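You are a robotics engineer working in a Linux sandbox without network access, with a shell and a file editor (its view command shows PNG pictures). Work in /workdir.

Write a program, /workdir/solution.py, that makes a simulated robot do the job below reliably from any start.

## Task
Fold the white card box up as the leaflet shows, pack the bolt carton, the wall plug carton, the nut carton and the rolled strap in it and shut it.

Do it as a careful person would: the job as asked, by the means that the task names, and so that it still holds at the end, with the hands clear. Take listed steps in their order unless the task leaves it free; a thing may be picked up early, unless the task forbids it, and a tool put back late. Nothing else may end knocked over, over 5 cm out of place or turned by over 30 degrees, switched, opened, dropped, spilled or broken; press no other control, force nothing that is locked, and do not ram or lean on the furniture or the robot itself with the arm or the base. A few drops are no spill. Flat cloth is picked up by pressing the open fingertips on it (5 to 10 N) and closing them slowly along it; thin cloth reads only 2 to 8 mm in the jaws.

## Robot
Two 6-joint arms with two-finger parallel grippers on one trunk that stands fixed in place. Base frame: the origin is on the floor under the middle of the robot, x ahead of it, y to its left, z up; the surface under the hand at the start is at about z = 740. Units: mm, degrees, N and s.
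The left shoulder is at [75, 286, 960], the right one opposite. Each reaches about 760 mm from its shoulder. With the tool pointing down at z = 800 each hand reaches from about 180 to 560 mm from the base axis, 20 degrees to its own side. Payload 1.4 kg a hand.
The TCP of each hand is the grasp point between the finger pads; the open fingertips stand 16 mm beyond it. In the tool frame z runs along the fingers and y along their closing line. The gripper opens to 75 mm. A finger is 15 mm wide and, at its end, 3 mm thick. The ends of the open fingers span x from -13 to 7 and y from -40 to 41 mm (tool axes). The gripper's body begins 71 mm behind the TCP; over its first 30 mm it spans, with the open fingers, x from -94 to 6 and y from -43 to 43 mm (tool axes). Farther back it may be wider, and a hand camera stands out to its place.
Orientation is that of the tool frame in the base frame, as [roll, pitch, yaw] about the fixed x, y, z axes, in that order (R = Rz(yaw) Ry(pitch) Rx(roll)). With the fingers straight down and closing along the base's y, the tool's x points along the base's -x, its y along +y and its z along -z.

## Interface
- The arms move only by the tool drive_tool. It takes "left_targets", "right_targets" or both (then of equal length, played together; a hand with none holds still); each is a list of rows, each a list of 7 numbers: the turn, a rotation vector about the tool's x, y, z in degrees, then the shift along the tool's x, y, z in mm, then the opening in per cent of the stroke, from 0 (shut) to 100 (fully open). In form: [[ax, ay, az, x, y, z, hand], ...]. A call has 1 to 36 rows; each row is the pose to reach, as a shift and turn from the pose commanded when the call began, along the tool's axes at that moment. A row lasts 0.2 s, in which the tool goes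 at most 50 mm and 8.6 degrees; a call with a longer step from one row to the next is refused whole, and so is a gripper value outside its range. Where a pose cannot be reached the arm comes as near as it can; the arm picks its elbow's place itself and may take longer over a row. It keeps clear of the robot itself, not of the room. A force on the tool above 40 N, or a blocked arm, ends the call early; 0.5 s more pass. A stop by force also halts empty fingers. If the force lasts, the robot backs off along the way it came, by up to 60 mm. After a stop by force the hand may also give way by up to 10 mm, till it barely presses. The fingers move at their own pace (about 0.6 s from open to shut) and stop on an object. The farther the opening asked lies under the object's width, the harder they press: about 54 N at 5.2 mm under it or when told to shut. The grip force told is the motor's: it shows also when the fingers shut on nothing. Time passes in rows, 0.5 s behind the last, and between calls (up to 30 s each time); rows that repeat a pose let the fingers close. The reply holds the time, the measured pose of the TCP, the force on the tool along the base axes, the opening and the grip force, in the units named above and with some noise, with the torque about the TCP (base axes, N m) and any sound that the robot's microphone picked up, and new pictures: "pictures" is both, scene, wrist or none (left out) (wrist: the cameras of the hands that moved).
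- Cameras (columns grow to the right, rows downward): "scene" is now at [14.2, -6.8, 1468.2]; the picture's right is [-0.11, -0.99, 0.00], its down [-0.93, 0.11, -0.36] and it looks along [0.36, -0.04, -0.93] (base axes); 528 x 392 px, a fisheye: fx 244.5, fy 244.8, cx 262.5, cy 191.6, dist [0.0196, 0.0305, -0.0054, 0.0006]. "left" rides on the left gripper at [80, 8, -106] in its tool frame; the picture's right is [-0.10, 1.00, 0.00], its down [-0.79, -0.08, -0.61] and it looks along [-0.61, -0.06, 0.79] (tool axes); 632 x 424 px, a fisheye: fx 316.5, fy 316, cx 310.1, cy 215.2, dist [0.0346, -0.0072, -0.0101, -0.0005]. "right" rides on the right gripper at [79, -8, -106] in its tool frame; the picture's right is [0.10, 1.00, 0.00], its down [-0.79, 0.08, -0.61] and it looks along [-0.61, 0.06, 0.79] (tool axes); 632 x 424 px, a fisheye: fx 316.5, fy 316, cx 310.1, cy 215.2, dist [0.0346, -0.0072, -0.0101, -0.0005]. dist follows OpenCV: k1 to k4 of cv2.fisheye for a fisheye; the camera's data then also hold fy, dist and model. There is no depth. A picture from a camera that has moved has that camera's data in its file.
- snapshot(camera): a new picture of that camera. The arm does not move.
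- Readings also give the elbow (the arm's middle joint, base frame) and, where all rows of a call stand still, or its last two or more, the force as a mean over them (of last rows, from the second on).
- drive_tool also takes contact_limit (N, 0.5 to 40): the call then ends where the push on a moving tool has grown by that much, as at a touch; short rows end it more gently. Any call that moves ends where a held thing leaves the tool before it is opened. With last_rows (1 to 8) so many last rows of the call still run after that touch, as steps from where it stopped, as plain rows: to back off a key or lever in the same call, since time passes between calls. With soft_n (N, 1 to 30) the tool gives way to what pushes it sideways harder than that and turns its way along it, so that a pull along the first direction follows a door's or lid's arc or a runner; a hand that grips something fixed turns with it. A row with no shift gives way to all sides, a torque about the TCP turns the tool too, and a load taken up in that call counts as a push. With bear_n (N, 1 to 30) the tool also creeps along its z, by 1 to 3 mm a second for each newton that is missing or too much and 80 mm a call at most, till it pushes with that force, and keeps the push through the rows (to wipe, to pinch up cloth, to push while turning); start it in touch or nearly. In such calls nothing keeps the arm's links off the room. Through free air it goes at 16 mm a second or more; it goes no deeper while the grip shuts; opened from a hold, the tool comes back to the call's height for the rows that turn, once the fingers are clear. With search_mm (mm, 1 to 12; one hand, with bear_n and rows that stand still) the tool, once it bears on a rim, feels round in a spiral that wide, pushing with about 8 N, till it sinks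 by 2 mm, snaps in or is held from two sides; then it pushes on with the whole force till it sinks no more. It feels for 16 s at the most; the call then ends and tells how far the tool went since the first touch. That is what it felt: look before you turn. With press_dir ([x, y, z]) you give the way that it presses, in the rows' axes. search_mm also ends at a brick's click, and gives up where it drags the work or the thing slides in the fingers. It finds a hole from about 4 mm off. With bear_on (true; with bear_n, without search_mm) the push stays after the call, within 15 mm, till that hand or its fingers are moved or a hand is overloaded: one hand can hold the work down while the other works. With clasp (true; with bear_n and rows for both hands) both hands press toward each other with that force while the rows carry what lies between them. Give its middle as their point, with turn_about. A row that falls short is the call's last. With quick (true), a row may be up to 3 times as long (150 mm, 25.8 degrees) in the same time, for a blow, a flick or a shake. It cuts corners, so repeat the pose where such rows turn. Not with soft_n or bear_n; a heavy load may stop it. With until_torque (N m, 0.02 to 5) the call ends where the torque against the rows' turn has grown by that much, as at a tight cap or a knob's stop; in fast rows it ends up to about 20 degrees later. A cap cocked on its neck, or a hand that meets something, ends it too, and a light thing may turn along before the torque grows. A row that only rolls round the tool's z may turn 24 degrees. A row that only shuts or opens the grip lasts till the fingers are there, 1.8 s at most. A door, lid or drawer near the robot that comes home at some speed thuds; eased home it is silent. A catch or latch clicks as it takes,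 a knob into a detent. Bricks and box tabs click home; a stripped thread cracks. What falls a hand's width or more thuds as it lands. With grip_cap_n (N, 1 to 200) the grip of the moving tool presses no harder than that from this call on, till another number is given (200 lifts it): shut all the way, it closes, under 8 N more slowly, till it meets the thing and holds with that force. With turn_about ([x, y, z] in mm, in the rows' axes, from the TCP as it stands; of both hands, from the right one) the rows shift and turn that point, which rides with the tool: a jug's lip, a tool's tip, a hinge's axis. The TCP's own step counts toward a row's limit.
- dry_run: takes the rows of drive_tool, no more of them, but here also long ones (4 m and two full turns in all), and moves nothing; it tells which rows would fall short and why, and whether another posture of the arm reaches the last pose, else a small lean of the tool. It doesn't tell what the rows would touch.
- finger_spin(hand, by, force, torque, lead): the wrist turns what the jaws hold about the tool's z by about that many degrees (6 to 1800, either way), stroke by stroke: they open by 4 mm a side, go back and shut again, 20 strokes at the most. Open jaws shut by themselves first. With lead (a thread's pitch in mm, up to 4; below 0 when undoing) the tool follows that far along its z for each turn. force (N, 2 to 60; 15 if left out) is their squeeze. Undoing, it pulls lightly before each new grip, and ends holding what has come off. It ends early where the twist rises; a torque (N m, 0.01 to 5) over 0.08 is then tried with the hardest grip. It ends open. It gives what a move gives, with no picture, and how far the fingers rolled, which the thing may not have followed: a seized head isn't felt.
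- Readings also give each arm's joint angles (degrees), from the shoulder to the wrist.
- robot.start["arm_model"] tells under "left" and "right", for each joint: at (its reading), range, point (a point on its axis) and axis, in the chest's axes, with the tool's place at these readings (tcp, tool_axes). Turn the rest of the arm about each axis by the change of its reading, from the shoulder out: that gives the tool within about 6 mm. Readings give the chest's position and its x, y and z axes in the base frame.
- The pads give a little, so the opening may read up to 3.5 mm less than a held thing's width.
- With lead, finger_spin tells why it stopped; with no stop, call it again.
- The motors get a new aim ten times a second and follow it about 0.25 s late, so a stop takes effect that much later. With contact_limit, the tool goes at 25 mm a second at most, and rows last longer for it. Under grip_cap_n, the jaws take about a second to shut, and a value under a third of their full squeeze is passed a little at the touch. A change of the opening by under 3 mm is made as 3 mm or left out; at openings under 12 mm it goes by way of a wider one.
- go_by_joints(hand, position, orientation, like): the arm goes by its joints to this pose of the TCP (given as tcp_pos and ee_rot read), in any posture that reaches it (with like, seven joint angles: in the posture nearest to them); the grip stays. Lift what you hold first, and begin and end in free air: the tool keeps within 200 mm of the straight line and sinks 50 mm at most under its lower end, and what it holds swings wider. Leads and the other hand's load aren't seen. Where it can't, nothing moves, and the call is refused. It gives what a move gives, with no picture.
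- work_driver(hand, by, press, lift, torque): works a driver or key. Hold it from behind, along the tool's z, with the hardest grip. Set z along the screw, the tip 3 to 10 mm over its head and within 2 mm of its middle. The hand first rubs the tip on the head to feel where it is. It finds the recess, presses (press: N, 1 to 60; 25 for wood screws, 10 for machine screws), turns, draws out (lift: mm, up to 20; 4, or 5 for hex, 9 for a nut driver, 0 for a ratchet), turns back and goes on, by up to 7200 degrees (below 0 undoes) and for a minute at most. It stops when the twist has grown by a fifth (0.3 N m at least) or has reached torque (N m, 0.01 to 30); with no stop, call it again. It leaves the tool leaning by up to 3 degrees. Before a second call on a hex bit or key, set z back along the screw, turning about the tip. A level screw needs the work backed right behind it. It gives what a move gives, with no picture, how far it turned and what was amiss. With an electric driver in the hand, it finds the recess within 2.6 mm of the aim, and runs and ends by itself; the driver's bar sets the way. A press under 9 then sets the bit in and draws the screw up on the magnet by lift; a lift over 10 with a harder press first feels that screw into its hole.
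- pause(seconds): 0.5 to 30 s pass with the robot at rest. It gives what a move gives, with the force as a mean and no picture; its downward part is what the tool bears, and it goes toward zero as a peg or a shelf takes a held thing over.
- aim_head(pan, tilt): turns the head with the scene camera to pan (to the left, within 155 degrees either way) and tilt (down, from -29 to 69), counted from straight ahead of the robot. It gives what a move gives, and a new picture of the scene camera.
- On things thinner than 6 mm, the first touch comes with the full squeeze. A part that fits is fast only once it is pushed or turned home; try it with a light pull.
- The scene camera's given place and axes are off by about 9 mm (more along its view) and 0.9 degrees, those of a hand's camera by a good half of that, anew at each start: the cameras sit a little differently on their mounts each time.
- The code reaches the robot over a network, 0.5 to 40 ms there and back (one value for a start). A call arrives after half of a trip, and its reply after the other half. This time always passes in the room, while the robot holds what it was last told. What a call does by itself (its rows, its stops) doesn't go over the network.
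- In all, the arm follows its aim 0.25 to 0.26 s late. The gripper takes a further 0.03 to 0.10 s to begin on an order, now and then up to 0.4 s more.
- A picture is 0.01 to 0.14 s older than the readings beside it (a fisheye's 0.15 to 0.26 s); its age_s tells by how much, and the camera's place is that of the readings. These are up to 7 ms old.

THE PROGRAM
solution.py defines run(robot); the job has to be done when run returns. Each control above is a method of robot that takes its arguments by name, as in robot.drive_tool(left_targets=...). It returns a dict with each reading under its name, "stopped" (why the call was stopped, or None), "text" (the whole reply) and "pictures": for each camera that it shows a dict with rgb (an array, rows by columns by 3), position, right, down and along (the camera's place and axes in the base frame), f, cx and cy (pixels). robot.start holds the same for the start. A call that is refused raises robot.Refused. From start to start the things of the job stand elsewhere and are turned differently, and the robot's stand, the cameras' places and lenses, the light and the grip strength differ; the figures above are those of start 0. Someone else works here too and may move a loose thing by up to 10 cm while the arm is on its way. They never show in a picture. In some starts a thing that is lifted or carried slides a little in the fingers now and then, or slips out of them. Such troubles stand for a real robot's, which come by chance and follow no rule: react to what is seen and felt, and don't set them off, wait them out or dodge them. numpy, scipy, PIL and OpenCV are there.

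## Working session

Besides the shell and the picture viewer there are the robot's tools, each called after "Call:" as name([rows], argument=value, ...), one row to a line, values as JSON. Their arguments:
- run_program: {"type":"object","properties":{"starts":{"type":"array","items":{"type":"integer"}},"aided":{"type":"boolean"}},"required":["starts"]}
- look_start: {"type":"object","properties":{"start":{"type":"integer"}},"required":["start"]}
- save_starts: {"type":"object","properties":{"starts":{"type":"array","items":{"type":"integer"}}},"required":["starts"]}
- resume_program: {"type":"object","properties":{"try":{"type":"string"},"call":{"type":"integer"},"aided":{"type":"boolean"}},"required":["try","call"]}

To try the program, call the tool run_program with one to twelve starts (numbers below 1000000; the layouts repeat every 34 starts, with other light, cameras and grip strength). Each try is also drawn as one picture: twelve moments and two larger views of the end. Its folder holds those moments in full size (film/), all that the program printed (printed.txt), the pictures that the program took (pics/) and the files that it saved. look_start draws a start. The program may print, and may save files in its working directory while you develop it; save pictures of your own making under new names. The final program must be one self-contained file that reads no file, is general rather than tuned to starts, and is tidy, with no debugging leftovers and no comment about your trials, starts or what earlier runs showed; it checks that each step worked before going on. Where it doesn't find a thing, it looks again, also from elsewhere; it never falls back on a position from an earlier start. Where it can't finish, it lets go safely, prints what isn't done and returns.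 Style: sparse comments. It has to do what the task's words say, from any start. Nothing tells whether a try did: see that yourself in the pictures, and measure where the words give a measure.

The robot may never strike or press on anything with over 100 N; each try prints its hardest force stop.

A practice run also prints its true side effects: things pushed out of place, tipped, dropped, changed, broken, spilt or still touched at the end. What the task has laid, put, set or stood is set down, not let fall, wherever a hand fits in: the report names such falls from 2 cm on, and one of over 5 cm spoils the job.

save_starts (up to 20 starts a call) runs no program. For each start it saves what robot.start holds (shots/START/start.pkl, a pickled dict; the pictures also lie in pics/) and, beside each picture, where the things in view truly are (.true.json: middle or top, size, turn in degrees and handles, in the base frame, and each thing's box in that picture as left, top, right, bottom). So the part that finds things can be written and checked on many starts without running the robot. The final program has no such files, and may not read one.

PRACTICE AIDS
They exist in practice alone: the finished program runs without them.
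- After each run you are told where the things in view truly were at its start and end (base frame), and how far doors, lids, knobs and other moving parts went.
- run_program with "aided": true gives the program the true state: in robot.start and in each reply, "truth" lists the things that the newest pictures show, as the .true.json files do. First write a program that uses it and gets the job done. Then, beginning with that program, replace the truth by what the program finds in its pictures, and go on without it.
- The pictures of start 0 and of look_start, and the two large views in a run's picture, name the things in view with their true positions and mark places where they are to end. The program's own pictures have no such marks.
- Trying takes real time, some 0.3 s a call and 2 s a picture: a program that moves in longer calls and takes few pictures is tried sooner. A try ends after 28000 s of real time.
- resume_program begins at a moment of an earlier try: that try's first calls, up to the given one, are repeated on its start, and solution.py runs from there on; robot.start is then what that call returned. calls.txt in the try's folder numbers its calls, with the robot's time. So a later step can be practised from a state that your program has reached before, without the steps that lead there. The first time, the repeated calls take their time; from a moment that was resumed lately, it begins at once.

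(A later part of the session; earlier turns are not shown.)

```bash
cd /workdir; cat src/c_arm.py src/e_job.py
```

```text
TIP = np.array([0.0, 0.0, 16.0])
STROKE = 75.0
SOFT = np.array([0.19, 0.19, 0.19, 2.3, 3.0, 5.7])  # give of the motors, degrees per N m
FLEX = np.array([0.1, 0.08, 0.05, 0.6, 0.6, 0.8])  # give beyond the motors, which no reading shows
DRAG = np.array([0.1, 0.38, 0.33, 0.5, 0.5, 0.4])  # lag from friction, degrees
PLAY = np.array([0.11, 0.08, 0.03, 0.1, 0.1, 0.12])


def aim(lean, heading, camera):
    """Tool axes: leaning from straight down toward heading, with the camera's side toward the azimuth `camera`."""
    return rot(rz(heading) @ [0, -lean, 0]) @ rz(camera - 180) @ DOWN


def place(p, R, point=TIP):
    """Tool pose that puts its `point` at p."""
    return pose(np.asarray(p, float) - R @ point, R)


class Arm:
    """One arm. Poses given to it are true ones; `zero` holds the errors of its joint readings."""

    def __init__(self, job, h):
        self.job, self.h = job, h
        self.chain = Chain(job.now, h)
        self.zero = np.zeros(6)
        self.opening = min(STROKE, job.now[h + '_opening'])
        self.point, self.adrift, self.recovering = TIP, False, False
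        self.resync()
        self.seen_at = self.aimed

    def resync(self):
        self.cmd, self.push, self.drag = read_pose(self.job.now, self.h), np.zeros(3), np.zeros(6)
        self.aimed = self.joints

    def set_zero(self, zero):
        self.aimed, self.zero = self.aimed + zero - self.zero, zero

    @property
    def other(self):
        return self.job.arms[self.h == 'left']

    @property
    def busy(self):
        return self.push.any() or self.gap > self.opening + 2

    @property
    def readings(self):
        return np.array(self.job.now[self.h + '_joint angles'])[self.chain.k]

    @property
    def joints(self):
        return self.readings + self.sag(self.readings, self.push, self.point)[0]

    @property
    def tool(self):
        return self.chain.fk(self.joints)[0]

    @property
    def goal(self):
        return self.chain.fk(self.aimed)[0]

    @property
    def force(self):
        return np.array(self.job.now[self.h + '_wrist_force'])

    @property
    def gap(self):
        return self.job.now[self.h + '_opening']

    def beads(self):
        return arm_beads(self.chain, self.joints, self.gap)

    def sag(self, q, push, point):
        """How far the joints lie from their readings, and the torque that the push takes."""
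        T, pts, axes = self.chain.fk(q)
        weight = np.cross(axes, apply(T, [-20, 0, -110]) - pts)[:, 2] * -0.008
        torque = np.cross(axes, apply(T, point) - pts) @ push / 1000
        return self.zero + FLEX * (weight - torque) - PLAY * self.drag / DRAG, torque

    def solve(self, T):
        """Joint angles for a pose, or None."""
        x, y = T[:2, 3] - self.chain.point[0, :2]
        swing = np.degrees(np.arctan2(y, x)) * np.sign(self.chain.axis[0, 2])
        for roll in (0, 80, -80):
            q, miss = self.chain.ik(T, [swing, 40, 90, 40, 90, roll], 60)
            if miss < 0.5:
                return q

    def rows(self, path, openings, forces, point, step):
        """Commands that lead through the poses, allowing for the joints' give and friction."""
        rows, q, drag = [], self.aimed, self.drag
        was = self.goal, self.opening, self.push
        for now in zip(path, openings, forces):
            D = inv(was[0]) @ now[0]
            n = int(max(np.linalg.norm(D[:3, 3]) / step, np.linalg.norm(rotvec(D)) / 7)) + 1
            for t in np.arange(1, n + 1) / n:
                T, gap, F = blend(was[0], now[0], t), was[1] + t * (now[1] - was[1]), was[2] + t * (now[2] - was[2])
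                before, (q, miss) = q, self.chain.ik(T, q)
                if miss > 6:
                    self.drag = drag
                    raise Failed(f'the {self.h} arm cannot reach {T[:3, 3].round()}')
                self.drag = np.clip(self.drag + 4 * (q - before), -DRAG, DRAG)
                sag, torque = self.sag(q, F, point)
                command = np.clip(q - sag + SOFT * torque + self.drag, self.chain.lo, self.chain.hi)
                rows.append((self.chain.fk(command)[0], gap))
            was = now
        self.aimed = q
        return rows

    def move(self, path, opening=None, force=(0, 0, 0), point=TIP, step=35, still=0, carrying=False):
        """Drives through the poses, leaning on the joints so as to push with `force` at `point` there."""
        path = path if isinstance(path, list) else [path]
        if np.ndim(opening) == 0 and opening is not None:
            self.opening = opening
        openings = np.broadcast_to(self.opening if opening is None else opening, len(path))
        forces = np.broadcast_to(np.asarray(force, float), (len(path), 3))
        rows = self.rows(path, openings, forces, point, step)
        self.push, self.point = forces[-1], point
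        self.send(rows + rows[-1:] * still, carrying)

    def play(self, plan, **options):
        """Moves through rows of pose, opening and force."""
        poses, openings, forces = zip(*plan)
        self.move(list(poses), openings, forces, **{'step': 14, **options})

    def grip(self, opening, still=3):
        self.move(self.goal, opening, self.push, self.point, still=still)

    def lift(self, height):
        """Eases off and rises."""
        self.move([self.goal, pose(height * UP) @ self.goal], point=self.point, step=25, still=1)

    def send(self, rows, carrying=False):
        """Plays commanded poses. A stop lets both arms go slack, so the other one is set to work again."""
        while rows:
            part, last = [], self.cmd
            for G, gap in rows:
                D = inv(last) @ G
                n = int(max(np.linalg.norm(D[:3, 3]) / 48, np.linalg.norm(rotvec(D)) / 8.3)) + 1
                part += [(blend(last, G, (i + 1) / n), gap) for i in range(n)]
                last = G
            part, rows = part[:36], part[36:]
            targets = [[*rotvec(E), *E[:3, 3], float(np.clip(100 * gap / STROKE, 0, 100))]
                       for G, gap in part for E in [inv(self.cmd) @ G]]
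            reply = self.job.call('drive_tool', **{self.h + '_targets': targets})
            self.cmd, self.opening = part[-1]
            if reply['stopped'] or 'out of reach' in reply['text']:
                self.cmd, self.adrift = read_pose(reply, self.h), True
            if reply['stopped']:
                other = self.other
                held, other.cmd, other.adrift = other.cmd, read_pose(reply, other.h), True
                if other.busy and not self.recovering:
                    other.recovering = True
                    try:
                        other.send([(held, other.opening)] * 2)
                    finally:
                        other.recovering = False
                row = re.search(r'row (\d+)', reply['stopped'])
                if carrying or 'held thing' not in reply['stopped'] or not row:
                    self.resync()
                    raise Stopped(f"the {self.h} arm was {reply['stopped']}")
                rows = part[int(row[1]) - 1:] + rows

    def anchor(self):
        """After a stop the commanded pose is only roughly known; this sets it anew."""
        if self.adrift:
            self.adrift = False
            angles = Rot.from_matrix(self.cmd[:3, :3]).as_euler('xyz', degrees=True)
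            try:
                self.job.call('go_by_joints', hand=self.h, position=self.cmd[:3, 3].tolist(), orientation=angles.tolist(),
                              like=list(self.job.now[self.h + '_joint angles']))
            except self.job.robot.Refused:
                self.adrift = True


PARKED = np.array([-45, 15, 100, 60, 90, 0.0])


def between(q0, q1, step=7):
    return list(np.linspace(q0, q1, int(np.abs(q1 - q0).max() / step) + 2)[1:])


def solid(outline, height):
    return [np.vstack([outline, outline + height * UP])]


class Job:
    """The robot, and what it knows of the box and the bench."""

    def __init__(self, robot):
        self.robot, self.now = robot, dict(robot.start)
        self.belief = Belief()
        self.arms = self.left, self.right = Arm(self, 'left'), Arm(self, 'right')
        self.white, self.items, self.packed = {}, {}, set()
        self.edge = self.board = self.grasp = None
        self.clicks = self.stops = 0

    def call(self, control, **arguments):
        reply = dict(getattr(self.robot, control)(**arguments))
        self.clicks += str(reply.get('heard')).count('click')
        stops = int(re.match(r'\d+', str(reply.get('stops so far', self.stops)))[0])
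        if stops > self.stops:
            self.stops, reply['stopped'] = stops, reply.get('stopped') or 'stopped by force'
        self.now.update(reply)
        return reply

    def wait(self, seconds):
        self.call('pause', seconds=seconds)

    @property
    def frame(self):
        return self.belief.frame

    @property
    def angles(self):
        return self.belief.angles

    def at(self, p, R, point=TIP):
        """Tool pose from a place and axes in the box's frame."""
        return self.frame @ place(p, R, point)

    def along(self, v):
        return self.frame[:3, :3] @ v

    # Seeing

    def drift(self, arm, q):
        """The slack in an arm's joints is new after a long move."""
        keep = np.exp(-np.abs(q - arm.seen_at).max() / 30 - 0.05)
        self.belief.loosen(arm.h + ' slack', SLACK * np.sqrt(1 - keep ** 2), keep)
        arm.seen_at = q
        self.trim()

    def trim(self):
        for arm in self.arms:
            arm.set_zero(self.belief[arm.h + ' zero'] + self.belief[arm.h + ' slack'])

    def view(self, camera):
        arm = self.arms[HANDS.index(camera)] if camera in HANDS else None
        view = View(self.call('snapshot', camera=camera)['pictures'][camera], arm)
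        if arm:
            self.drift(arm, arm.aimed)
        self.belief.aim_view(view)
        view.mask(np.vstack([a.beads() + [0, 0, 0, 4 * (a is not arm)] for a in self.arms]))
        view.white = self.white.setdefault(camera, view.whitest())
        return view

    def search(self, belief, view, reach, yaws):
        """Sets the box where its outline matches the white in the picture."""
        shape = [apply(T, np.c_[PANELS[name][3], np.full(len(PANELS[name][3]), CARD)])
                 for name, T in unfold(turn(PIVOT, ACROSS, belief['tilt']), belief.angles).items()]
        _, T = view.find('card', shape, belief.footing[:3, 3], reach, 6, yaws, 24)
        belief.reset('box', [*T[:2, 3], yaw_of(T)], [9, 9, 2.5])

    def fit(self, prior, views, cases):
        """Best fit over the ranges of the unknown angles: support, share of the edges seen, and the belief."""
        best = None
        for case in cases:
            for values in itertools.product(*[np.linspace(a, b, int((b - a + 14) / 15) + 1) for a, b in case.values()]):
                belief = prior.copy()
                for name, value in zip(case, values):
                    belief.reset(name, value, 6)
                trial = *belief.fit(views), belief
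                best = trial if best is None or trial[0] > best[0] else best
        return best

    def look(self, *cameras, stray=1.0, unknown={}, loose={}):
        """Takes pictures and brings the belief up to date. `unknown` gives a range for each crease that may
        lie anywhere in it, or a list of such cases; `loose` a spread for those that may have shifted a little."""
        views = [self.view(camera) for camera in cameras]
        cases = unknown if isinstance(unknown, list) else [unknown]
        self.belief.loosen('box', [stray, stray, stray / 2.5])
        for name, spread in loose.items():
            self.belief.loosen(name, spread)
        support, share, belief = self.fit(self.belief, views, cases)
        if share < 0.5 and not any(arm.busy for arm in self.arms):
            if 'scene' not in cameras:
                views.append(self.view('scene'))
                support, share, belief = self.fit(self.belief, views, cases)
            moved = self.belief.copy()
            for name in cases[0]:
                moved[name] = belief[name]
            self.search(moved, next(v for v in views if not v.arm), 150, moved['box'][2] + np.arange(-48, 49, 6))
            trial = self.fit(moved, views, cases)
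            if trial[0] > support + 5:
                support, share, belief = trial
        if share > 0.25 or unknown:
            self.belief = belief
        for view in views:
            self.belief.aim_view(view)
        self.trim()
        self.views, self.sure = views, share > 0.4

    def spot(self, name, view, at, reach):
        """Looks for an item in a picture, and notes it if it is there."""
        outline, bench = ITEMS[name][0], self.belief['bench']
        yaws = np.arange(0, 180, 9) if len(outline) == 4 else [0]
        cell = 2 if view.arm else 3.5
        score, T = view.find(name, solid(outline, ITEM_HEIGHT), at, reach, cell, yaws, 9)
        if score < 0.5:
            return False
        grid = np.c_[np.mgrid[-80:81:5, -50:51:5].reshape(2, -1).T, np.zeros(33 * 21)]
        around = view.project(apply(T, grid[np.abs(outline_distance(outline[:, :2], grid[:, :2]) - 14) < 9]))
        board, wood = ((sample(view.likeness(ground), around, 0) > 0).sum() for ground in ('board', 'wood'))
        inside = outline_distance(PANELS['floor'][3], apply(inv(self.frame), T[None, :3, 3])[:, :2])[0] < 0
        z = bench + (CARD if inside else BOARD_HEIGHT * (board > 0.7 * wood))
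        if abs(z - T[2, 3]) > 1:
            score, T = view.find(name, solid(outline, ITEM_HEIGHT), [*T[:2, 3], z], 40, cell, yaws, 9)
        self.items[name] = T
        return True

    # Moving

    def blocks(self):
        """Outline and top of what stands on the bench, and of the leaflet behind it."""
        bench, found = self.belief['bench'], []
        if self.board is not None:
            outline = apply(self.board, BOARD)[:, :2]
            found += [(outline, bench + BOARD_HEIGHT),
                      (rectangle(600, 600)[:, :2] + [self.edge + 300, outline[:, 1].min() - 320], bench + 50)]
            found += [(rectangle(200, 900)[:, :2] + [self.edge + 462 + 0.36 * z, outline[:, 1].max() + 480], bench + z + 60)
                      for z in range(0, 300, 60)]
        return found + [(apply(T, ITEMS[name][0])[:, :2], T[2, 3] + ITEM_HEIGHT) for name, T in self.items.items()]

    def clearance(self, arm, q, opening, scene):
        balls, (poses, other, blocks) = arm_beads(arm.chain, q, opening), scene
        return np.array([min(card_gaps(balls, poses).values()), bead_gap(balls, other),
                         min((balls[:, 2] - balls[:, 3]).min() - self.belief['bench'], plate_gap(balls)), block_gap(balls, blocks)])

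    def travel(self, arm, T, opening):
        """Takes a hand to a pose through free air, as low as is safe."""
        q1 = arm.solve(T)
        if q1 is None:
            raise Failed(f'the {arm.h} arm cannot reach {T[:3, 3].round()}')
        self.drift(arm, q1)
        q0, scene = arm.aimed, (unfold(self.frame, self.angles), arm.other.beads(), self.blocks())
        ends = np.minimum(self.clearance(arm, q0, arm.opening, scene), self.clearance(arm, q1, opening, scene))
        need, best = np.minimum(ends - 3, [14, 30, 10, 14]), None
        for height in (0, 45, 80, 120, 170, 230, 290):
            vias = [arm.chain.ik(pose(UP * max(0, self.belief['bench'] + height - apply(G, TIP)[2])) @ G, q)[0]
                    for G, q in ((arm.goal, q0), (T, q1))]
            vias = np.clip(vias, arm.chain.lo + [5, 5, 15, 5, 5, 5], arm.chain.hi - 5)
            legs = between(q0, vias[0], 3), between(*vias), between(vias[1], q1, 3)
            gaps = [arm.opening] * len(legs[0]) + list(np.linspace(arm.opening, opening, len(legs[1]))) + [opening] * len(legs[2])
            way = sum(legs, [])
            short = min((self.clearance(arm, q, gap, scene) - need).min() for q, gap in zip(way, gaps))
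            if best is None or short > best[0]:
                best = short, way, gaps
            if short >= 0:
                break
        arm.move([arm.chain.fk(q)[0] for q in best[1][:-1]] + [T], best[2], step=45, still=2)
        arm.anchor()

    def approach(self, arm, target, opening, *cameras, **sight):
        """Travels to the pose that target() gives and looks from there, again if that shifts the pose."""
        for _ in range(3):
            T = target()
            self.travel(arm, T, opening)
            self.look(arm.h, *cameras, **sight)
            if np.linalg.norm(target()[:3, 3] - T[:3, 3]) < 12:
                return

    def park(self, arm):
        self.travel(arm, arm.chain.fk(PARKED)[0], 36)

    def back_off(self, arm):
        arm.resync()
        if 1 < arm.gap < 60:
            arm.grip(arm.gap + 14)
        arm.move(pose(15 * UP) @ arm.goal @ pose([0, 0, -25]), still=1)

    def insist(self, what, arm, act, check, tries=4):
        """Acts until the check passes."""
        for attempt in range(tries):
            try:
                act(attempt)
            except Stopped:
                self.back_off(arm)
            if check():
                return
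        raise Failed(what)
```

```bash
cd /workdir; sed -n 1,400p src/f_steps.py
```

```text
# Getting ready

def find_edge(view, bench):
    """Where the bench's front edge lies: the first line across at which the wood gives way to something darker."""
    x, y = np.meshgrid(np.arange(460, 120, -3.0), np.arange(-450, 600, 10.0), indexing='ij')
    uv = view.project(np.stack([x, y, bench + 0 * x], -1))
    level, wood = np.log(sample(view.rgb[..., 0] + 10.0, uv, 255)), sample(view.likeness('wood'), uv, 0) > 0
    drops = ((level[:-6] - level[6:] > 0.18) & wood[:-6]).mean(1)
    first = np.argmax(drops > 0.55 * drops.max())
    return x[first + 3 + drops[first:first + 6].argmax(), 0]


def survey(job):
    """Finds the blank, the board with the fittings and the bench's edge."""
    for arm in job.arms:
        job.park(arm)
    for pan, tilt in ((0, 60), (25, 66), (-25, 66), (0, 45)):
        job.call('aim_head', pan=pan, tilt=tilt)
        job.wait(0.5)
        view, belief = job.view('scene'), job.belief.copy()
        belief['box'] = 430, 150, 0
        job.search(belief, view, 300, np.arange(-180, 180, 6))
        belief.loosen('box', [15, 15, 1])
        if belief.fit([view])[1] > 0.5:
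            job.belief = belief
            return take_stock(job)
    raise Failed('the flat box is nowhere to be seen')


def take_stock(job):
    view, bench = job.view('scene'), job.belief['bench']
    score, board = view.find('board', [BOARD], [480, -120, bench + BOARD_HEIGHT], 330, 6, np.arange(0, 180, 6), 18)
    if score < 0.25:
        raise Failed('the board with the fittings is nowhere to be seen')
    job.board, job.edge = board, find_edge(view, bench)
    for name in ITEMS:
        job.spot(name, view, job.board[:3, 3], 150)


def calibrate(job, arm, poses):
    """Looks at the blank from several sides, to learn the errors of the arm's readings and of its camera."""
    for p, lean, heading, camera in poses:
        T = job.at(p, aim(lean, heading, camera))
        if ease(arm, [T]) > 0:
            job.travel(arm, T, STROKE)
            job.belief.fit_fingers(job.view(arm.h))
            job.look(arm.h, stray=0.2)


def ease(arm, path):
    """Least margin that the arm has along a path."""
    q, worst = arm.solve(path[0]), 99
    for T in path:
        if q is None:
            return -99
        q, miss = arm.chain.ik(T, q)
        worst = min(worst, (q - arm.chain.lo).min(), (arm.chain.hi - q).min(), q[2] - 35, 99 - 99 * miss,
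                    plate_gap(arm_beads(arm.chain, q, 40)) - 6)
    return worst


def outward(job, arm, p):
    """Heading from the shoulder to a point, in the box's frame, and how far that is."""
    way = p[:2] - arm.chain.point[0, :2]
    return azimuth(way) - yaw_of(job.frame), np.linalg.norm(way)


def hold(job, arm, p, R, force, opening=0):
    """Presses the fingertips on the flat card."""
    job.approach(arm, lambda: job.at([*p, 20], R), opening)
    arm.move([job.at([*p, CARD], R)] * 3, force=np.outer([0.1, 0.5, 1], -force * UP), step=8)


def clear_of_board(job, outlines, x, y, yaw):
    """The first place from y on where the outlines, given in the box's frame, lie clear of the board."""
    points = np.vstack([np.linspace(o[:, :2], np.roll(o[:, :2], 1, 0), 12).reshape(-1, 2) for o in outlines])
    while outline_distance(apply(job.board, BOARD)[:, :2], points @ rz(yaw)[:2, :2].T + [x, y]).min() < 20:
        y += 4
    return x, y, yaw


def drag_blank(job, within=10):
    """Slides the blank to where both arms can work on it."""
    left = job.left
    room = [p[3] for p in PANELS.values()] + [rectangle(70, 40) + [-20, -185, 0]]
    goal = pose([*clear_of_board(job, room, np.clip(395, job.edge + 45, job.edge + 160), 245, 0)[:2], job.belief['bench']])
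    limits = iter(within * np.array([1, 1, 1.2, 1.5, 2, 2.5, 3]))

    def there():
        limit = next(limits)
        return np.linalg.norm(job.frame[:2, 3] - goal[:2, 3]) < limit and abs(yaw_of(job.frame)) < 0.3 * limit

    def drag(attempt):
        heading, far = outward(job, left, job.frame[:3, 3])
        hold(job, left, [0, 0], aim(np.interp(far, [400, 560], [0, 28]), heading / 2, 180 + heading / 2), 14, STROKE)
        start, end = left.goal, goal @ inv(job.frame) @ left.goal
        # The blank turns only while it slides, so a short way gets a detour.
        short = np.linalg.norm(end[:3, 3] - start[:3, 3]) < 50 and abs(yaw_of(job.frame)) > 2
        end = turn(end[:3, 3], UP, np.clip(-0.4 * yaw_of(job.frame), -3, 3)) @ end
        for T in [pose(50 * ALONG) @ blend(start, end, 0.8)] * int(short) + [end]:
            left.move([left.goal, T], force=6.5 * unit(T[:3, 3] - left.goal[:3, 3]) - 14 * UP, step=14, still=1)
        job.belief.reset('box', [*goal[:2, 3], 0], [9, 9, 4])
        left.move(end, force=-14 * UP)
        left.lift(90)

    def check():
        job.look('left', 'scene')
        return there()
    if not there():
        job.park(job.right)
        job.insist('the box could not be brought within reach', left, drag, check, 6)


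def prepare(job):
    heading, _ = outward(job, job.left, job.frame[:3, 3])
    calibrate(job, job.left, [((-50, 40, 160), 10, heading, 180), ((-60, 40, 80), 10, heading, 120),
                              ((-40, 80, 80), 35, heading, 200), ((-40, 120, 90), 20, heading - 40, 250)])
    drag_blank(job)
    calibrate(job, job.left, [((100, 0, 70), 8, 180, 90), ((0, 30, 70), 35, -90, 180), ((-90, 0, 70), 8, 0, 90),
                              ((0, 170, 80), 45, -30, 240)])
    job.park(job.left)
    calibrate(job, job.right, [((-30, -170, 160), 20, 70, 180), ((-60, -130, 70), 40, 20, 180),
                               ((-60, -150, 70), 25, 55, 250), ((-30, -110, 80), 50, 75, 165),
                               ((-70, -150, 70), 16, 90, 180)])
    job.park(job.right)
    job.look('scene', stray=0.2)
    take_stock(job)
    drag_blank(job, 14)


# The sides and their ears

def radial(s, angle):
    return np.array([s * np.cos(np.radians(angle)), 0, np.sin(np.radians(angle))])


def lower_tip(R, opening=STROKE):
    """The open fingertip that is nearer to the bench."""
    return np.array([0, -np.sign(R[2, 1]) * opening / 2, 16])


def corner_first(R):
    """Cocks the hand so that one corner of the lower fingertip is both lowest and foremost: axes, and that corner."""
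    tip = lower_tip(R)
    return R @ rot([0, 9, 9 * np.sign(tip[1])]), tip - [5, 0, 0]


def catch(job, arm, edge, inward, R, push, attempt):
    """Sets a fingertip on the bench beside a flat panel. Gives the plan that presses it to the panel's edge and
    starts to rise, so that it takes the edge along."""
    (R, tip), depth = corner_first(R), (-4, -6, -3, -8)[attempt % 4]
    beside = np.r_[(edge - (7 + 2 * (attempt % 3)) * inward)[:2], 0]
    job.approach(arm, lambda: job.at(beside + 16 * UP, R, tip), STROKE)
    arm.move(job.at(beside + depth * UP, R, tip), step=9, point=tip, still=1)
    heights = [depth, depth, *np.arange(depth, 1, 0.8), 2, 4, 6]
    return [(job.at([*edge[:2], z], R, tip), STROKE, min(1, 0.5 + 0.5 * i) * push * job.along(inward))
            for i, z in enumerate(heights)]


def lift_side(job, arm, s, hinge, R, attempt, push=10):
    out, (cocked, tip) = s * ACROSS, corner_first(R)

    def at(angle, clear=0):
        return job.at(hinge + 53 * radial(s, angle) - 4 * UP + clear * out, cocked, tip)
    plan = catch(job, arm, hinge + 53 * out, -out, R, push, attempt)
    plan += [(at(t), STROKE, job.along(push * (t - 85) / 75 * radial(s, t / 2) + 2 * radial(s, t + 90))) for t in range(14, 51, 6)]
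    arm.play(plan, step=8, point=tip, still=2)
    clear = job.at(hinge + 53 * radial(s, 28) + 16 * out + 40 * UP, aim(-s * 5, 180, 90), tip)
    arm.move([at(40, 3), at(28, 8), at(28, 16), clear], point=tip, still=2)


def bend_side(job, arm, s, hinge, R, start, most=150):
    """Pushes a raised side over, well past upright, since it springs back."""
    out = s * ACROSS
    low = min(16, 53 * np.sin(np.radians(start)))

    def opening(angle):
        return np.interp(angle, [70, 120], [STROKE, 25])

    def tip(angle):
        return np.array([0, np.sign(R[:, 1] @ out) * opening(angle) / 2, 16])

    def at(angle, shift=0):
        at_edge = 53 * radial(s, angle) - R[:, 2] * low / R[2, 2]
        on_face = 37 * radial(s, angle) + 1.5 * radial(s, angle - 90)
        return job.at(hinge + at_edge + np.clip((angle - 65) / 20, 0, 1) * (on_face - at_edge) + shift, R, tip(angle))

    def force(angle):
        return job.along(-3 * np.clip((80 - angle) / 55, 0, 1) * radial(s, angle / 2)
                         + np.interp(angle, [25, 50, 135, 150], [0, 3, 3, 6]) * radial(s, angle + 90))
    job.travel(arm, at(start, 9 * out + (low + 8) * UP), opening(start))
    angles = np.r_[np.linspace(start, 136, int((136 - start) / 7) + 2), np.linspace(138, most, 7)]
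    arm.play([(at(start, 9 * out), opening(start), np.zeros(3))] + [(at(t), opening(t), force(t)) for t in angles],
             step=9, point=tip(most), still=2)
    job.wait(5)
    arm.play([(at(t), opening(t), np.zeros(3)) for t in (120, 100, 80, 74)], step=35, still=1)
    arm.move(pose(60 * UP) @ arm.goal, still=2)


def fold_sides(job):
    left = job.left
    hold(job, job.right, [-5, -57], aim(54, 77, 170), 22)
    for s, name in ((-1, 'near side'), (1, 'far side')):
        R, hinge = aim(8, 90 + 90 * s, 90), np.array([s * 101.5, 5 + 5 * s, CARD / 2])

        def act(attempt):
            if job.angles[name] < 14:
                lift_side(job, left, s, hinge, R, attempt)
            else:
                bend_side(job, left, s, hinge, R, job.angles[name], 150 + attempt)

        def check():
            job.look('left', unknown={name: (0, 90)})
            return job.angles[name] > 76
        job.insist(f'the {name} is not folded up', left, act, check, 8)
    job.travel(left, job.at([100, 90, 110], aim(0, 0, 120)), 36)
    job.right.lift(20)


def fold_ear(job, arm, s, t, side, ear, most=152):
    x, z = s * t * ALONG, -s * ACROSS
    grasp = place([s * 134, t * (106 if s < 0 else 118), CARD / 2], np.array([x, np.cross(z, x), z]).T)

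    def at(angle, back=0, upright=None):
        angles = {side: upright or (job.angles[side] + 87) / 2, ear: angle}
        return unfold(job.frame, angles)[ear] @ grasp @ pose([0, 0, -back])
    job.approach(arm, lambda: at(job.angles[ear], 32), 36, loose={side: 2, ear: 2})
    start = job.angles[ear]
    arm.move(at(start), still=1)
    arm.grip(0)
    arm.move([pose(-1.5 * UP) @ at(a, 0, 86) for a in np.linspace(start, most, 29)], still=2)
    job.wait(4)
    arm.move([at(a) for a in np.linspace(most, 88, 10)])
    arm.grip(30)
    arm.move(at(88, 45), still=2)


def fold_ears(job):
    left = job.left
    for R in (aim(lean, 75, 165) for lean in (48, 44, 40, 36)):
        hand = hand_beads(0)
        if block_gap(np.c_[apply(job.at([10, -174, CARD], R), hand[:, :3]), hand[:, 3]], job.blocks()) > 4:
            break
    hold(job, job.right, [10, -174], R, 22)
    for s, end in ((1, 'far'), (-1, 'near')):
        for t, which in ((1, 'back'), (-1, 'front')):
            side, ear = f'{end} side', f'{end} {which} ear'

            def check():
                job.look('left', unknown={ear: (0, 90)}, loose={side: 3})
                return job.angles[ear] > 78
            job.insist(f'the {ear} is not folded in', left, lambda _: fold_ear(job, left, s, t, side, ear), check)
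    job.right.lift(20)


# The double front wall

FRONT = -15  # where along the wall the right hand works


def on_front(wall, top, inner, r, panel='inner'):
    """Point on the outer face of the wall or the inner wall, r from that panel's crease."""
    return apply(unfold(np.eye(4), dict(wall=wall, top=top, inner=inner))[panel], PANELS[panel][1] * [0, 1, 0] - r * ALONG)


def lift_front(job, arm, attempt, push=10, rise=77):
    R = aim(16, 90, 180)
    tip = corner_first(R)[1]

    def at(height, clear=0):
        v = -187.5 + 1.25 * (111 - np.sqrt(111 ** 2 - height ** 2)) - clear
        return job.at([-20, v, height], *corner_first(aim(16 + 8 * height / rise, 90, 180)))
    plan = catch(job, arm, np.array([-20, -187.5, 0]), ALONG, R, push, attempt)
    plan += [(at(h), STROKE, job.along([0, push * (1 - 0.6 * h / rise), 1.5 * h / rise])) for h in range(14, rise + 1, 7)]
    arm.play(plan, step=9, point=tip, still=5)
    arm.move([at(0.7 * rise, 8), at(0.5 * rise, 25), at(0.6 * rise, 30)], point=tip, still=2)


def crease_top(job, arm, pin):
    """Bends the inner wall up while the other hand pins the outer wall."""
    plan = []
    for angle in np.linspace(28, 104, 12):
        lean = np.interp(angle, [30, 70], [46, 52])
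        p = on_front(0, angle - 8, 8, 51) + 12 * rx(-max(angle, 104 - lean)) @ ALONG + FRONT * ACROSS
        force = np.interp(angle, [28, 53], [1, 3.5]) * rx(-angle) @ UP + ALONG
        plan.append((job.at(p, rx(lean) @ aim(0, 0, 180), [0, 3, 16]), 0, job.along(force)))
    under = plan[0][0]
    job.travel(arm, pose(job.along([0, -25, 12])) @ under, 0)
    arm.move([pose(job.along([0, -12, 0])) @ under, under], step=14, still=1)
    R = aim(35, -90, 180)
    pin.lift(20)
    pin.move([job.at([-22, -40, 35], R), job.at([-22, -105, 28], R)])
    pin.move([job.at([-22, -107, CARD], R)] * 3, force=np.outer([0.1, 0.5, 1], -18 * UP), step=6)
    try:
        arm.play(plan, still=1)
        job.wait(3)
        arm.play([(T, 0, np.zeros(3)) for T, _, _ in plan[:0:-2]])
        arm.move(pose(job.along([0, -35, 15])) @ arm.goal)
    finally:
        pin.move([pin.goal, job.at([-22, -100, 25], R), job.at([-20, -40, 35], R)])


def roll_plan(job, wall, top, inner):
    """Closed fingers raise the wall; then they open, one bears on the wall and the other curls the inner wall over."""
    plan = []

    def add(p, lean, gap, corner, push, down):
        R = rx(lean) @ aim(42 * np.clip((52 - lean) / 35, 0, 1) * (gap > 0), 0, 180)
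        tip = [5 * np.clip((52 - lean) / 10, 0, 1) * (gap > 0), gap / 2 + corner, 16]
        plan.append((job.at(p + FRONT * ACROSS, R, tip), gap, job.along([0, push, -down])))
    for angle in np.linspace(wall, 86, 11):
        lean, force = np.interp(angle, [30, 70], [48, 52]), np.interp(angle, [wall, max(wall + 9, 45)], [1, 3.5])
        p, down = on_front(angle, 0, 0, 52.9, 'wall'), rx(-max(angle, 104 - lean)) @ ALONG
        p = p + down * min(9, (p[2] - 2.5) / -down[2], 3 + (angle - wall) / 7 + wall / 3)
        add(p, lean, 0, 3, force * np.sin(np.radians(angle)) + 2, -force * np.cos(np.radians(angle)) * (angle > wall))
    add(on_front(85, 0, 0, 52, 'wall'), 52, 8, 3, 2, 0)
    # wall, top, inner, place on the inner wall, push, press
    keys = np.array([(84, top, inner, -4, 2, 0), (82, top + 9, inner + 3, 14, 2, 1), (82, top + 16, inner + 6, 32, 2, 2),
                     (82, 85, max(16, inner + 8), 35, 2, 3), (86, 88, max(46, inner + 12), 36, 2, 4),
                     (90, 82, 78, 37, 2, 3), (90, 88, 92, 37, 1, 1)], float)
    for j, (a, b) in enumerate(zip(keys, keys[1:])):
        n = int(max(np.abs(b - a)[:3].max(), (b - a)[:3].sum(), (b - a)[3] * 1.3) / 7) + 1
        for t in np.arange(j > 0, n + 1) / n:
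            wall, top, inner, r, push, down = a + t * (b - a)
            p, behind = on_front(wall, top, inner, r), on_front(wall, 0, 0, 42, 'wall')
            lean = np.clip(np.degrees(np.arctan2(*(p - behind)[:0:-1])), 2, 52)
            corner = np.interp(wall + top + inner + lean, [170, 190], [3, 0])
            gap = (p - (behind if lean > 2.1 else on_front(wall, 0, 0, 52.9, 'wall'))) @ rx(lean) @ ALONG - corner
            add(p, lean, gap, corner, push, down)
    return plan


def roll_front(job, arm):
    plan = roll_plan(job, *(max(job.angles[name], 0) for name in ('wall', 'top', 'inner')))
    job.travel(arm, pose(job.along([0, -40, 12])) @ plan[0][0], 0)
    arm.move(pose(job.along([0, -12, 0])) @ plan[0][0])
    # The fingers stay a little open until they are down, or they would seize the wall too high.
    slack = [max(0, 24 - gap) * (k > len(plan) - 6) for k, (_, gap, _) in enumerate(plan)]
    arm.play([(pose(job.along(s / 2 * ALONG)) @ T, gap + s, F) for (T, gap, F), s in zip(plan, slack)], still=3)
    # The tabs scrape on the floor; lifting the pinched wall lets them slide to their slots.
    for rise in (3, 6, 9, 12):
        arm.move(pose(rise * UP) @ plan[-1][0], 6, still=2)
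        if arm.gap < 12:
            break
    arm.move(plan[-1][0], force=-2 * UP)


def lock_tabs(job, arm, pincher, attempt):
    """Presses on the top of the pinched wall, so that the tabs drop into their slots as the pinch opens."""
    R, spot = aim(8, 180, 90), np.array([68, -72.5 + (0, 3, -3)[attempt % 3], 57])
    clicks = job.clicks
    for name, angle in (('wall', 89.5), ('top', 74), ('inner', 105)):
        job.belief.reset(name, angle, 1)
    if arm.busy:
        arm.lift(20)
    job.approach(arm, lambda: job.at(spot + 22 * UP, R), 0, stray=2, loose={'near side': 3, 'far side': 3})
    arm.move([job.at(spot, R)] * 2, force=[-3 * UP, -8 * UP], step=8, still=1)
    for force in (8, 14, 20):
        arm.move(arm.goal, force=-force * UP)
        pincher.grip(16 if job.clicks == clicks else 30, 4)
        if job.clicks > clicks:
            break
        pincher.grip(3)
    pincher.grip(30)
    arm.move([arm.goal] * 2, force=[-14 * UP, -20 * UP], still=3)
    arm.lift(50)


def fold_front(job):
    left, right = job.arms

    def pin_floor():
        if not left.busy:
            hold(job, left, [-15, 22], aim(22, -90, 180), 20)

    def start(attempt):
        pin_floor()
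        if job.angles['wall'] < 9 and job.angles['top'] < 30:
            lift_front(job, right, attempt)
        else:
            crease_top(job, right, left)

    def started():
        job.look('right', unknown={'wall': (0, 28), 'top': (0, 60)}, loose={'inner': 2})
        return job.angles['top'] > 35

    def roll(attempt):
        if job.angles['top'] + job.angles['inner'] > 160:
            take_wall(job, right, FRONT, 42)
        else:
            pin_floor()
            roll_front(job, right)
        if 7 < right.gap < 17:
            lock_tabs(job, left, right, attempt)
        right.grip(30)
        right.move([right.goal @ pose([0, 0, -30]), pose(35 * UP) @ right.goal @ pose([0, 0, -30])], still=2)

    def locked():
```

```bash
cd /workdir; sed -n 400,780p src/f_steps.py
```

```text
    def locked():
        home, job.clicks = job.clicks > 0, 0
        job.belief['wall'] = 89
        if not left.busy:
            job.travel(left, job.at([20, 50, 110], aim(22, -90, 180)), 0)
        job.travel(right, job.at([-40, -130, 130], aim(25, 70, 190)), 60)
        standing = {'wall': (89, 89), 'top': (88, 88) if home else (72, 72), 'inner': (92, 92) if home else (106, 106)}
        sprung = {'wall': (10, 55), 'top': (50, 50), 'inner': (0, 60)}
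        job.look('right', 'scene', stray=2, unknown=[standing, sprung], loose={'near side': 3, 'far side': 3})
        return home and job.angles['top'] + job.angles['inner'] > 160
    job.travel(right, job.at([-20, -200, 70], aim(16, 90, 180)), STROKE)
    job.insist('the front wall is not folded up', right, start, started, 8)
    job.clicks = 0
    job.insist("the inner wall's tabs have not clicked home", right, roll, locked, 5)
    for name, angle in (('wall', 89.5), ('top', 88), ('inner', 91.5)):
        job.belief.reset(name, angle, 0.2)
    job.park(right)


# Back wall and lid

def take_wall(job, arm, u, lean):
    """Grips the front wall, to steer the box by it."""
    grasp = place([u, -73.3, 27], aim(lean, 0, 180))
    for _ in range(3):
        job.approach(arm, lambda: job.frame @ pose(48 * UP) @ grasp, 32, stray=2)
        arm.move(job.frame @ grasp, still=1)
        arm.grip(3)
        if 6 < arm.gap < 17:
            job.grasp = grasp
            return
        arm.grip(32)
        arm.lift(50)
    raise Failed('the front wall could not be gripped')


def steer(job, arm, x=None, y=None, yaw=None, tilt=0):
    """Slides the gripped box over the bench, or tips it forward."""
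    was = np.r_[job.belief['box'], job.belief['tilt']]
    goal = np.array([*(was[:3] if x is None else (x, y, yaw)), tilt])
    path = [pose([s[0], s[1], job.belief['bench']], rz(s[2])) @ turn(PIVOT, ACROSS, s[3]) @ job.grasp
            for s in np.linspace(was, goal, 6 if x is None else 14)]
    job.belief.reset('box', goal[:3], [3, 3, 1.5] if x is None else [6, 6, 3])
    job.belief.reset('tilt', tilt, 2 if tilt else 0.5)
    arm.move(path, force=-(1 if tilt else 2.5) * UP, still=2)


def let_go(job, arm):
    arm.grip(26)
    arm.lift(60)
    job.belief.reset('tilt', 0, 0.05)


def raise_back(job, arm, holder):
    """Tips the box so that the lid comes off the bench, reaches under it and sweeps it upright."""
    footing = job.belief.footing

    def at(back, lid):
        both = back + lid
        heading = np.interp(both, [40, 130], [-30, -88])
        R = footing[:3, :3] @ aim(np.interp(both, [40, 130], [56, 48]), heading, heading + 270)
        point = [np.interp(both, [60, 130], [-10, 15]), np.interp(both, [50, 70, 120], [292, 270, 220]), 0]
        return touching(unfold(footing, dict(back=back, lid=lid, flap=2)), 'flap' if both < 70 else 'lid', point, R)
    start = max(20, job.angles['back'] - 8)
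    if job.angles['back'] < 28:
        steer(job, holder, tilt=20)
    job.travel(arm, pose(footing[:3, :3] @ [-15, 55, 0]) @ at(start, 6), 0)
    arm.move(at(start, 6), still=1)
    steer(job, holder)
    arm.move([at(angle, 8) for angle in np.linspace(start, 89, 12)], step=20, still=2)
    job.wait(4)
    arm.move([at(*angles) for angles in ((75, 6), (65, 4), (55, 2), (44, 0), (33, 0))], still=1)
    job.belief.reset('back', 40, 5)
    arm.move(pose(footing[:3, :3] @ [-10, 50, 0]) @ arm.goal, still=2)


def fold_back(job):
    left, right = job.arms
    take_wall(job, left, 0, 0)
    steer(job, left, max(420, job.edge + 65), 190, 0)
    let_go(job, left)
    job.look('left', stray=3)
    job.travel(left, pose([330, 430, 900], aim(30, -40, 220)), 0)
    take_wall(job, right, -55, 40)

    def check():
        job.look('scene', 'left', 'right', stray=3, unknown={'back': (0, 45)}, loose={'lid': 2, 'flap': 2})
        return job.angles['back'] > 33
    job.insist('the back wall is not folded up', left, lambda _: raise_back(job, left, right), check, 3)
    job.park(left)


def fold_wing(job, arm, s, wing, most=148):
    z = rz(-10 * s) @ -ALONG
    y = -s * unit(np.cross(z, ACROSS))
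    grasp = place([s * 131, 232, CARD / 2], np.array([np.cross(y, z), y, z]).T)

    def at(angle, back=0):
        return unfold(job.frame, {**job.angles, wing: angle})[wing] @ grasp @ pose([0, 0, -back])
    job.approach(arm, lambda: at(job.angles[wing], 48), 60, loose={'back': 2, 'lid': 2, wing: 2})
    start = job.angles[wing]
    arm.move(at(start), still=1)
    arm.grip(0)
    arm.move([at(a) for a in np.linspace(start, most, 29)], still=2)
    job.wait(4)
    arm.move([at(a) for a in np.linspace(most, 88, 10)])
    arm.grip(30)
    arm.move(at(88, 55), still=2)


def fold_wings(job):
    left, right = job.arms
    steer(job, right, 400, 215, 60)
    steer(job, right, tilt=20)
    job.look('scene', 'right', loose={'back': 3, 'lid': 2})
    for s, wing in ((-1, 'near wing'), (1, 'far wing')):
        def check():
            job.look('left', 'scene', unknown={wing: (0, 90)}, loose={'back': 2, 'lid': 2, 'tilt': 1})
            return job.angles[wing] > 79
        job.insist(f'the {wing} is not folded in', left, lambda n: fold_wing(job, left, s, wing, 148 + 3 * n), check)
    job.park(left)
    steer(job, right)


def bend_flap(job, arm):
    """Pinches the flap, and with it creases first the lid and then the flap itself."""
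    z, names = rz(22) @ -ALONG, ('back', 'lid', 'flap')
    grasp = place([-10, 293, CARD / 2], np.array([np.cross(-UP, z), -UP, z]).T)

    def at(angles, back=0):
        return unfold(job.frame, dict(zip(names, angles)))['flap'] @ grasp @ pose([0, 0, -back])
    job.approach(arm, lambda: at([job.angles[n] for n in names], 42), 50, loose={'back': 2, 'lid': 2, 'flap': 2})
    now = [job.angles[n] for n in names]
    arm.move(at(now), still=1)
    arm.grip(0)
    for angles, seconds in (((32, 64, 10), 3), ((28, 24, 50), 0), ((25, 20, 105), 3), ((30, 26, 59), 0)):
        arm.move([at(between_them) for between_them in np.linspace(now, angles, 16)], still=1)
        now = angles
        if seconds:
            job.wait(seconds)
    arm.grip(30)
    arm.move(at(now, 50), still=2)


def fold_flap(job):
    left, right = job.arms
    steer(job, right, 425, 210, 28)
    job.look('scene', 'right', loose={'back': 3, 'lid': 2})

    def check():
        job.look('left', 'scene', unknown={'lid': (0, 28), 'flap': (0, 59)}, loose={'back': 6})
        return job.angles['flap'] > 45
    job.insist('the flap is not folded in', left, lambda _: bend_flap(job, left), check, 3)
    job.park(left)


# Packing

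def search_item(job, name):
    """Looks for an item from the head, first with the arm where it is, then with the arm out of the way."""
    for reach in (160, 420):
        at = job.items.get(name, job.board)[:3, 3]
        if job.spot(name, job.view('scene'), at, reach):
            return
        job.park(job.right)
    for lean, heading in ((10, 20), (25, 45), (30, 0)):
        job.travel(job.right, place([350, -120, 930], aim(lean, heading, 180 + heading)), STROKE)
        if job.spot(name, job.view('right'), at, 300):
            return
    raise Failed(f'the {name} is nowhere to be seen')


def grasp_options(job, name, grasp):
    """The margin and the pose of the easiest way to take an item."""
    turns = (0, 180) if len(ITEMS[name][0]) == 4 else range(0, 360, 30)
    poses = [job.items[name] @ pose(R=rz(angle)) @ grasp for angle in turns]
    return max(((ease(job.right, [pose(70 * UP) @ T, T]), T) for T in poses), key=lambda option: option[0])


def hover(job, name, target, opening):
    """Brings the right hand over an item and makes sure of where that lies."""
    for _ in range(4):
        T = target()
        job.travel(job.right, T, opening)
        if not job.spot(name, job.view('right'), job.items[name][:3, 3], 130):
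            search_item(job, name)
        elif np.linalg.norm(target()[:3, 3] - T[:3, 3]) < 15:
            return
    raise Failed(f'the {name} does not keep still')


def pull(job, name):
    """Draws an item that lies too far out toward the robot, by a fingertip near the far edge of its top."""
    arm = job.right
    shoulder = arm.chain.point[0, :2]

    def on_top():
        item = job.items[name]
        heading = azimuth(item[:2, 3] - shoulder)
        line = item[:3, 3] + np.outer(np.arange(20), rz(heading) @ ACROSS)
        p = line[outline_distance(apply(item, ITEMS[name][0])[:, :2], line[:, :2]) < -3][-1]
        return place(p + ITEM_HEIGHT * UP, aim(np.interp(np.linalg.norm(p[:2] - shoulder), [520, 730], [15, 56]), heading, heading + 90))
    hover(job, name, lambda: pose(40 * UP) @ on_top(), 0)
    p = job.items[name][:3, 3]
    spots = apply(job.board, [(u, v, 0) for u in (-45, 0, 45) for v in range(-100, 101, 20)])
    cost = np.maximum(np.linalg.norm(spots[:, :2] - shoulder, axis=1), 450) + 0.3 * np.linalg.norm(spots - p, axis=1)
    way, T = (spots[cost.argmin()] - p) * [1, 1, 0], on_top()
    arm.move([T] * 3, force=np.outer([0.1, 0.5, 1], -8 * UP), step=8)
    job.items[name] = pose(way) @ job.items[name]
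    arm.move([T, pose(way) @ T], force=4 * unit(way + 1e-6) - 8 * UP, step=14, still=1)
    arm.move(arm.goal, force=-6 * UP)
    arm.lift(60)
    arm.grip(STROKE)
    if not job.spot(name, job.view('right'), job.items[name][:3, 3], 130):
        search_item(job, name)


def carry(job, name):
    arm, (_, width, slot) = job.right, ITEMS[name]

    def set_down(grasp):
        return job.frame @ pose([*slot, CARD]) @ grasp
    for lean in range(8, 46, 4):
        grasp = place([3, 0, 8], aim(lean, 0, 180))
        if ease(arm, [pose(80 * UP) @ set_down(grasp), set_down(grasp)]) > 10:
            break
    if grasp_options(job, name, grasp)[0] < 6:
        return pull(job, name)
    hover(job, name, lambda: pose(55 * UP) @ grasp_options(job, name, grasp)[1], min(STROKE, width + 34))
    T = grasp_options(job, name, grasp)[1]
    arm.move([pose(30 * UP) @ T, T], step=15, still=2)
    arm.grip(ITEM_HEIGHT - 7, 4)
    if min(abs(arm.gap - width), abs(arm.gap - ITEM_HEIGHT - 1)) > 5:
        arm.grip(STROKE)
        return arm.lift(70)
    over = pose(80 * UP) @ set_down(grasp)
    arm.move(pose((over[2, 3] - T[2, 3]) * UP) @ T, step=15, carrying=True)
    path = [arm.chain.fk(q)[0] for q in between(arm.aimed, arm.solve(over), 4)]
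    for G in path:
        G[2, 3] = over[2, 3]
    arm.move(path, still=2, carrying=True)
    job.items[name] = arm.goal @ inv(grasp)
    job.look('right', stray=2)
    arm.move([pose(60 * UP) @ set_down(grasp), set_down(grasp)], step=15, still=2, force=[0 * UP, -UP], carrying=True)
    job.items[name] = job.frame @ pose([*slot, CARD])
    arm.grip(arm.gap + 11)
    arm.lift(85)


def is_packed(job, name):
    """Whether the item lies on the box's floor, by what was last seen of it."""
    p = np.abs(apply(inv(job.frame) @ job.items[name], ITEMS[name][0])).max(0)
    return p[0] < 102 and p[1] < 76


def pack(job):
    arm = job.right
    steer(job, arm, *clear_of_board(job, [PANELS['floor'][3]], max(360, job.edge + 80), 90, 37))
    let_go(job, arm)
    job.look('right', 'scene', stray=3, loose={'back': 2, 'lid': 2})
    for name in ITEMS:
        search_item(job, name)
    for name in sorted(ITEMS, key=lambda n: np.linalg.norm(job.items[n][:2, 3] - arm.chain.point[0, :2])):
        def check():
            if not job.spot(name, job.view('right'), job.items[name][:3, 3], 130):
                search_item(job, name)
            return is_packed(job, name)
        job.insist(f'the {name} is not in the box', arm, lambda _: carry(job, name), check, 8)


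# Shutting

def on_lid(job, back, lid, r):
    """Pose, opening and force with which one finger bears on the lid while the other backs the wall."""
    poses, R = unfold(job.frame, dict(back=back, lid=lid)), job.frame[:3, :3] @ aim(52, -90, 180)
    push = 110 / (r + 50 * (back < 88)) * (poses['lid'][:3, 2] - 0.4 * poses['lid'][:3, 1])
    return touching(poses, 'lid', [0, 129.9 + r, 0], R, 62, [0, -31, 16]), 62, push


def lower_lid(job, arm, backer):
    """Brings the lid most of the way down, while the other hand keeps the box from sliding."""
    v, tip = job.along(ALONG), np.array([0, -31, 16])
    stop = job.at([0, -79, 36], aim(56, 60, 150))
    job.travel(backer, pose(-20 * v) @ stop, 0)
    backer.move(stop, force=1.5 * v, step=10, still=1)
    back, lid = job.angles['back'], job.angles['lid']
    low = max(58, lid + 3)
    plan = [on_lid(job, *state) for state in np.r_[np.linspace((back, lid, 70), (90, min(lid + 10, low), 52), 14),
                                                   np.linspace((90, min(lid + 13, low), 51), (90, low, 43), 8)]]
    job.travel(arm, pose(30 * v) @ plan[0][0], plan[0][1])
    arm.play(plan[:7], point=tip)
    backer.move(stop, force=3.5 * v)
    arm.play(plan[7:], point=tip, still=2)
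    backer.move([stop, pose(-45 * v) @ stop], step=15)


def tuck_flap(job, arm, holder, attempt, opening=31):
    """One finger bends the flap in, the other then takes the lid down until the flap is behind the front wall."""
    R = aim(46, 84, 174)
    tip = lower_tip(R, opening)

    def at(lid, flap, push, down=0):
        p = apply(unfold(np.eye(4), dict(back=90, lid=lid, flap=flap))['flap'], [0, 301, 0])
        return job.at(p, R, tip), opening, job.along(push * unit([0, 76.6, 55] - p) - down * UP)
    if attempt:
        holder.move(on_lid(job, 90, 58, 43)[0], force=on_lid(job, 90, 58, 43)[2], point=holder.point, step=8)
    job.travel(arm, pose(job.along([0, -45, 10])) @ at(60, 57, 0)[0], opening)
    job.belief.reset('back', 89, 2)
    job.belief.reset('lid', 59, 5)
    job.look(arm.h, 'scene', stray=3, loose={'flap': 3 + 5 * attempt})
    lid, flap, push = job.angles['lid'], job.angles['flap'], 7 + attempt
    plan = [at(lid, flap, 0), at(lid, flap + 6, 3), at(lid, flap + 16, 5), at(lid, 85, push), at(lid, 98, push),
            at(max(lid, 63), 112, push), at(max(lid, 68), 112, push, 1), at(74, 112, push, 2), at(80, 112, push, 3)]
    arm.move(plan[0][0] @ pose([0, 0, -20]))
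    arm.play(plan, point=tip, still=2)
    holder.move(pose(-13 * UP) @ holder.goal, force=holder.push - 2 * UP, point=holder.point, still=1)
    arm.move([arm.goal, arm.goal @ pose([0, 0, -45])], point=tip, step=10, still=2)


def press_lid(job, arm, holder):
    path = [touching(unfold(job.frame, dict(back=90, lid=lid)), 'lid', [0, 240, 0], job.frame[:3, :3] @ aim(36, 70, 160))
            for lid in (56, 72, 83, 88, 88)]
    arm.move(pose((path[0][2, 3] - arm.goal[2, 3]) * UP) @ arm.goal, 0)
    arm.move(path, force=np.outer([0, 0, 2, 2.5, 3], job.along([0, -0.5, -1])), step=14, still=3)
    holder.move([holder.goal, holder.goal @ pose([0, 0, -60])], point=holder.point)
    arm.lift(90)


def shut(job):
    left, right = job.arms

    def tucked():
        job.belief.reset('back', 87, 2)
        job.look('right', 'scene', stray=2, unknown=[{'lid': (77, 88), 'flap': (91, 91)}, {'lid': (60, 75), 'flap': (50, 65)}])
        return job.angles['flap'] > 80 and job.angles['back'] + job.angles['lid'] > 158

    def close(attempt):
        take_wall(job, right, -45, 36)
        if job.angles['flap'] < 45:
            fold_flap(job)
        steer(job, right, *clear_of_board(job, [PANELS['floor'][3]], max(410, job.edge + 65), 170, 4))
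        let_go(job, right)
        job.look('right', 'scene', stray=3, loose={'back': 3, 'lid': 3, 'flap': 3})
        lower_lid(job, left, right)
        job.insist('the flap is not tucked in', right, lambda n: tuck_flap(job, right, left, n), tucked)
        press_lid(job, right, left)

    def is_shut():
        if left.busy:
            job.back_off(left)
        job.look('right', 'scene', stray=3, unknown=[{'back': (89, 89), 'lid': (77, 92), 'flap': (87, 87)},
                                                     {'back': (32, 60), 'lid': (24, 50), 'flap': (20, 65)}])
        return job.angles['back'] + job.angles['lid'] > 174
    job.insist('the lid is not shut', right, close, is_shut, 3)


STEPS = [(survey, 'finding the things'), (prepare, 'laying the blank ready'), (fold_sides, 'the sides'),
         (fold_ears, 'the ears'), (fold_front, 'the front wall'), (fold_back, 'the back wall'),
         (fold_wings, "the lid's wings"), (fold_flap, "the lid's flap"), (pack, 'packing'), (shut, 'shutting the lid')]


def withdraw(job):
    """Lets go of everything and takes both hands away."""
    for arm in job.arms:
        try:
            if arm.busy:
                job.back_off(arm)
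            job.park(arm)
        except (Failed, job.robot.Refused) as trouble:
            print(f'The {arm.h} arm stays where it is: {trouble}.')


def run(robot):
    job = Job(robot)
    for k, (step, _) in enumerate(STEPS):
        try:
            step(job)
        except (Failed, robot.Refused) as trouble:
            print(f'Stopped: {trouble}. Not done: ' + ', '.join(what for _, what in STEPS[k:]) + '.')
            break
    withdraw(job)
```

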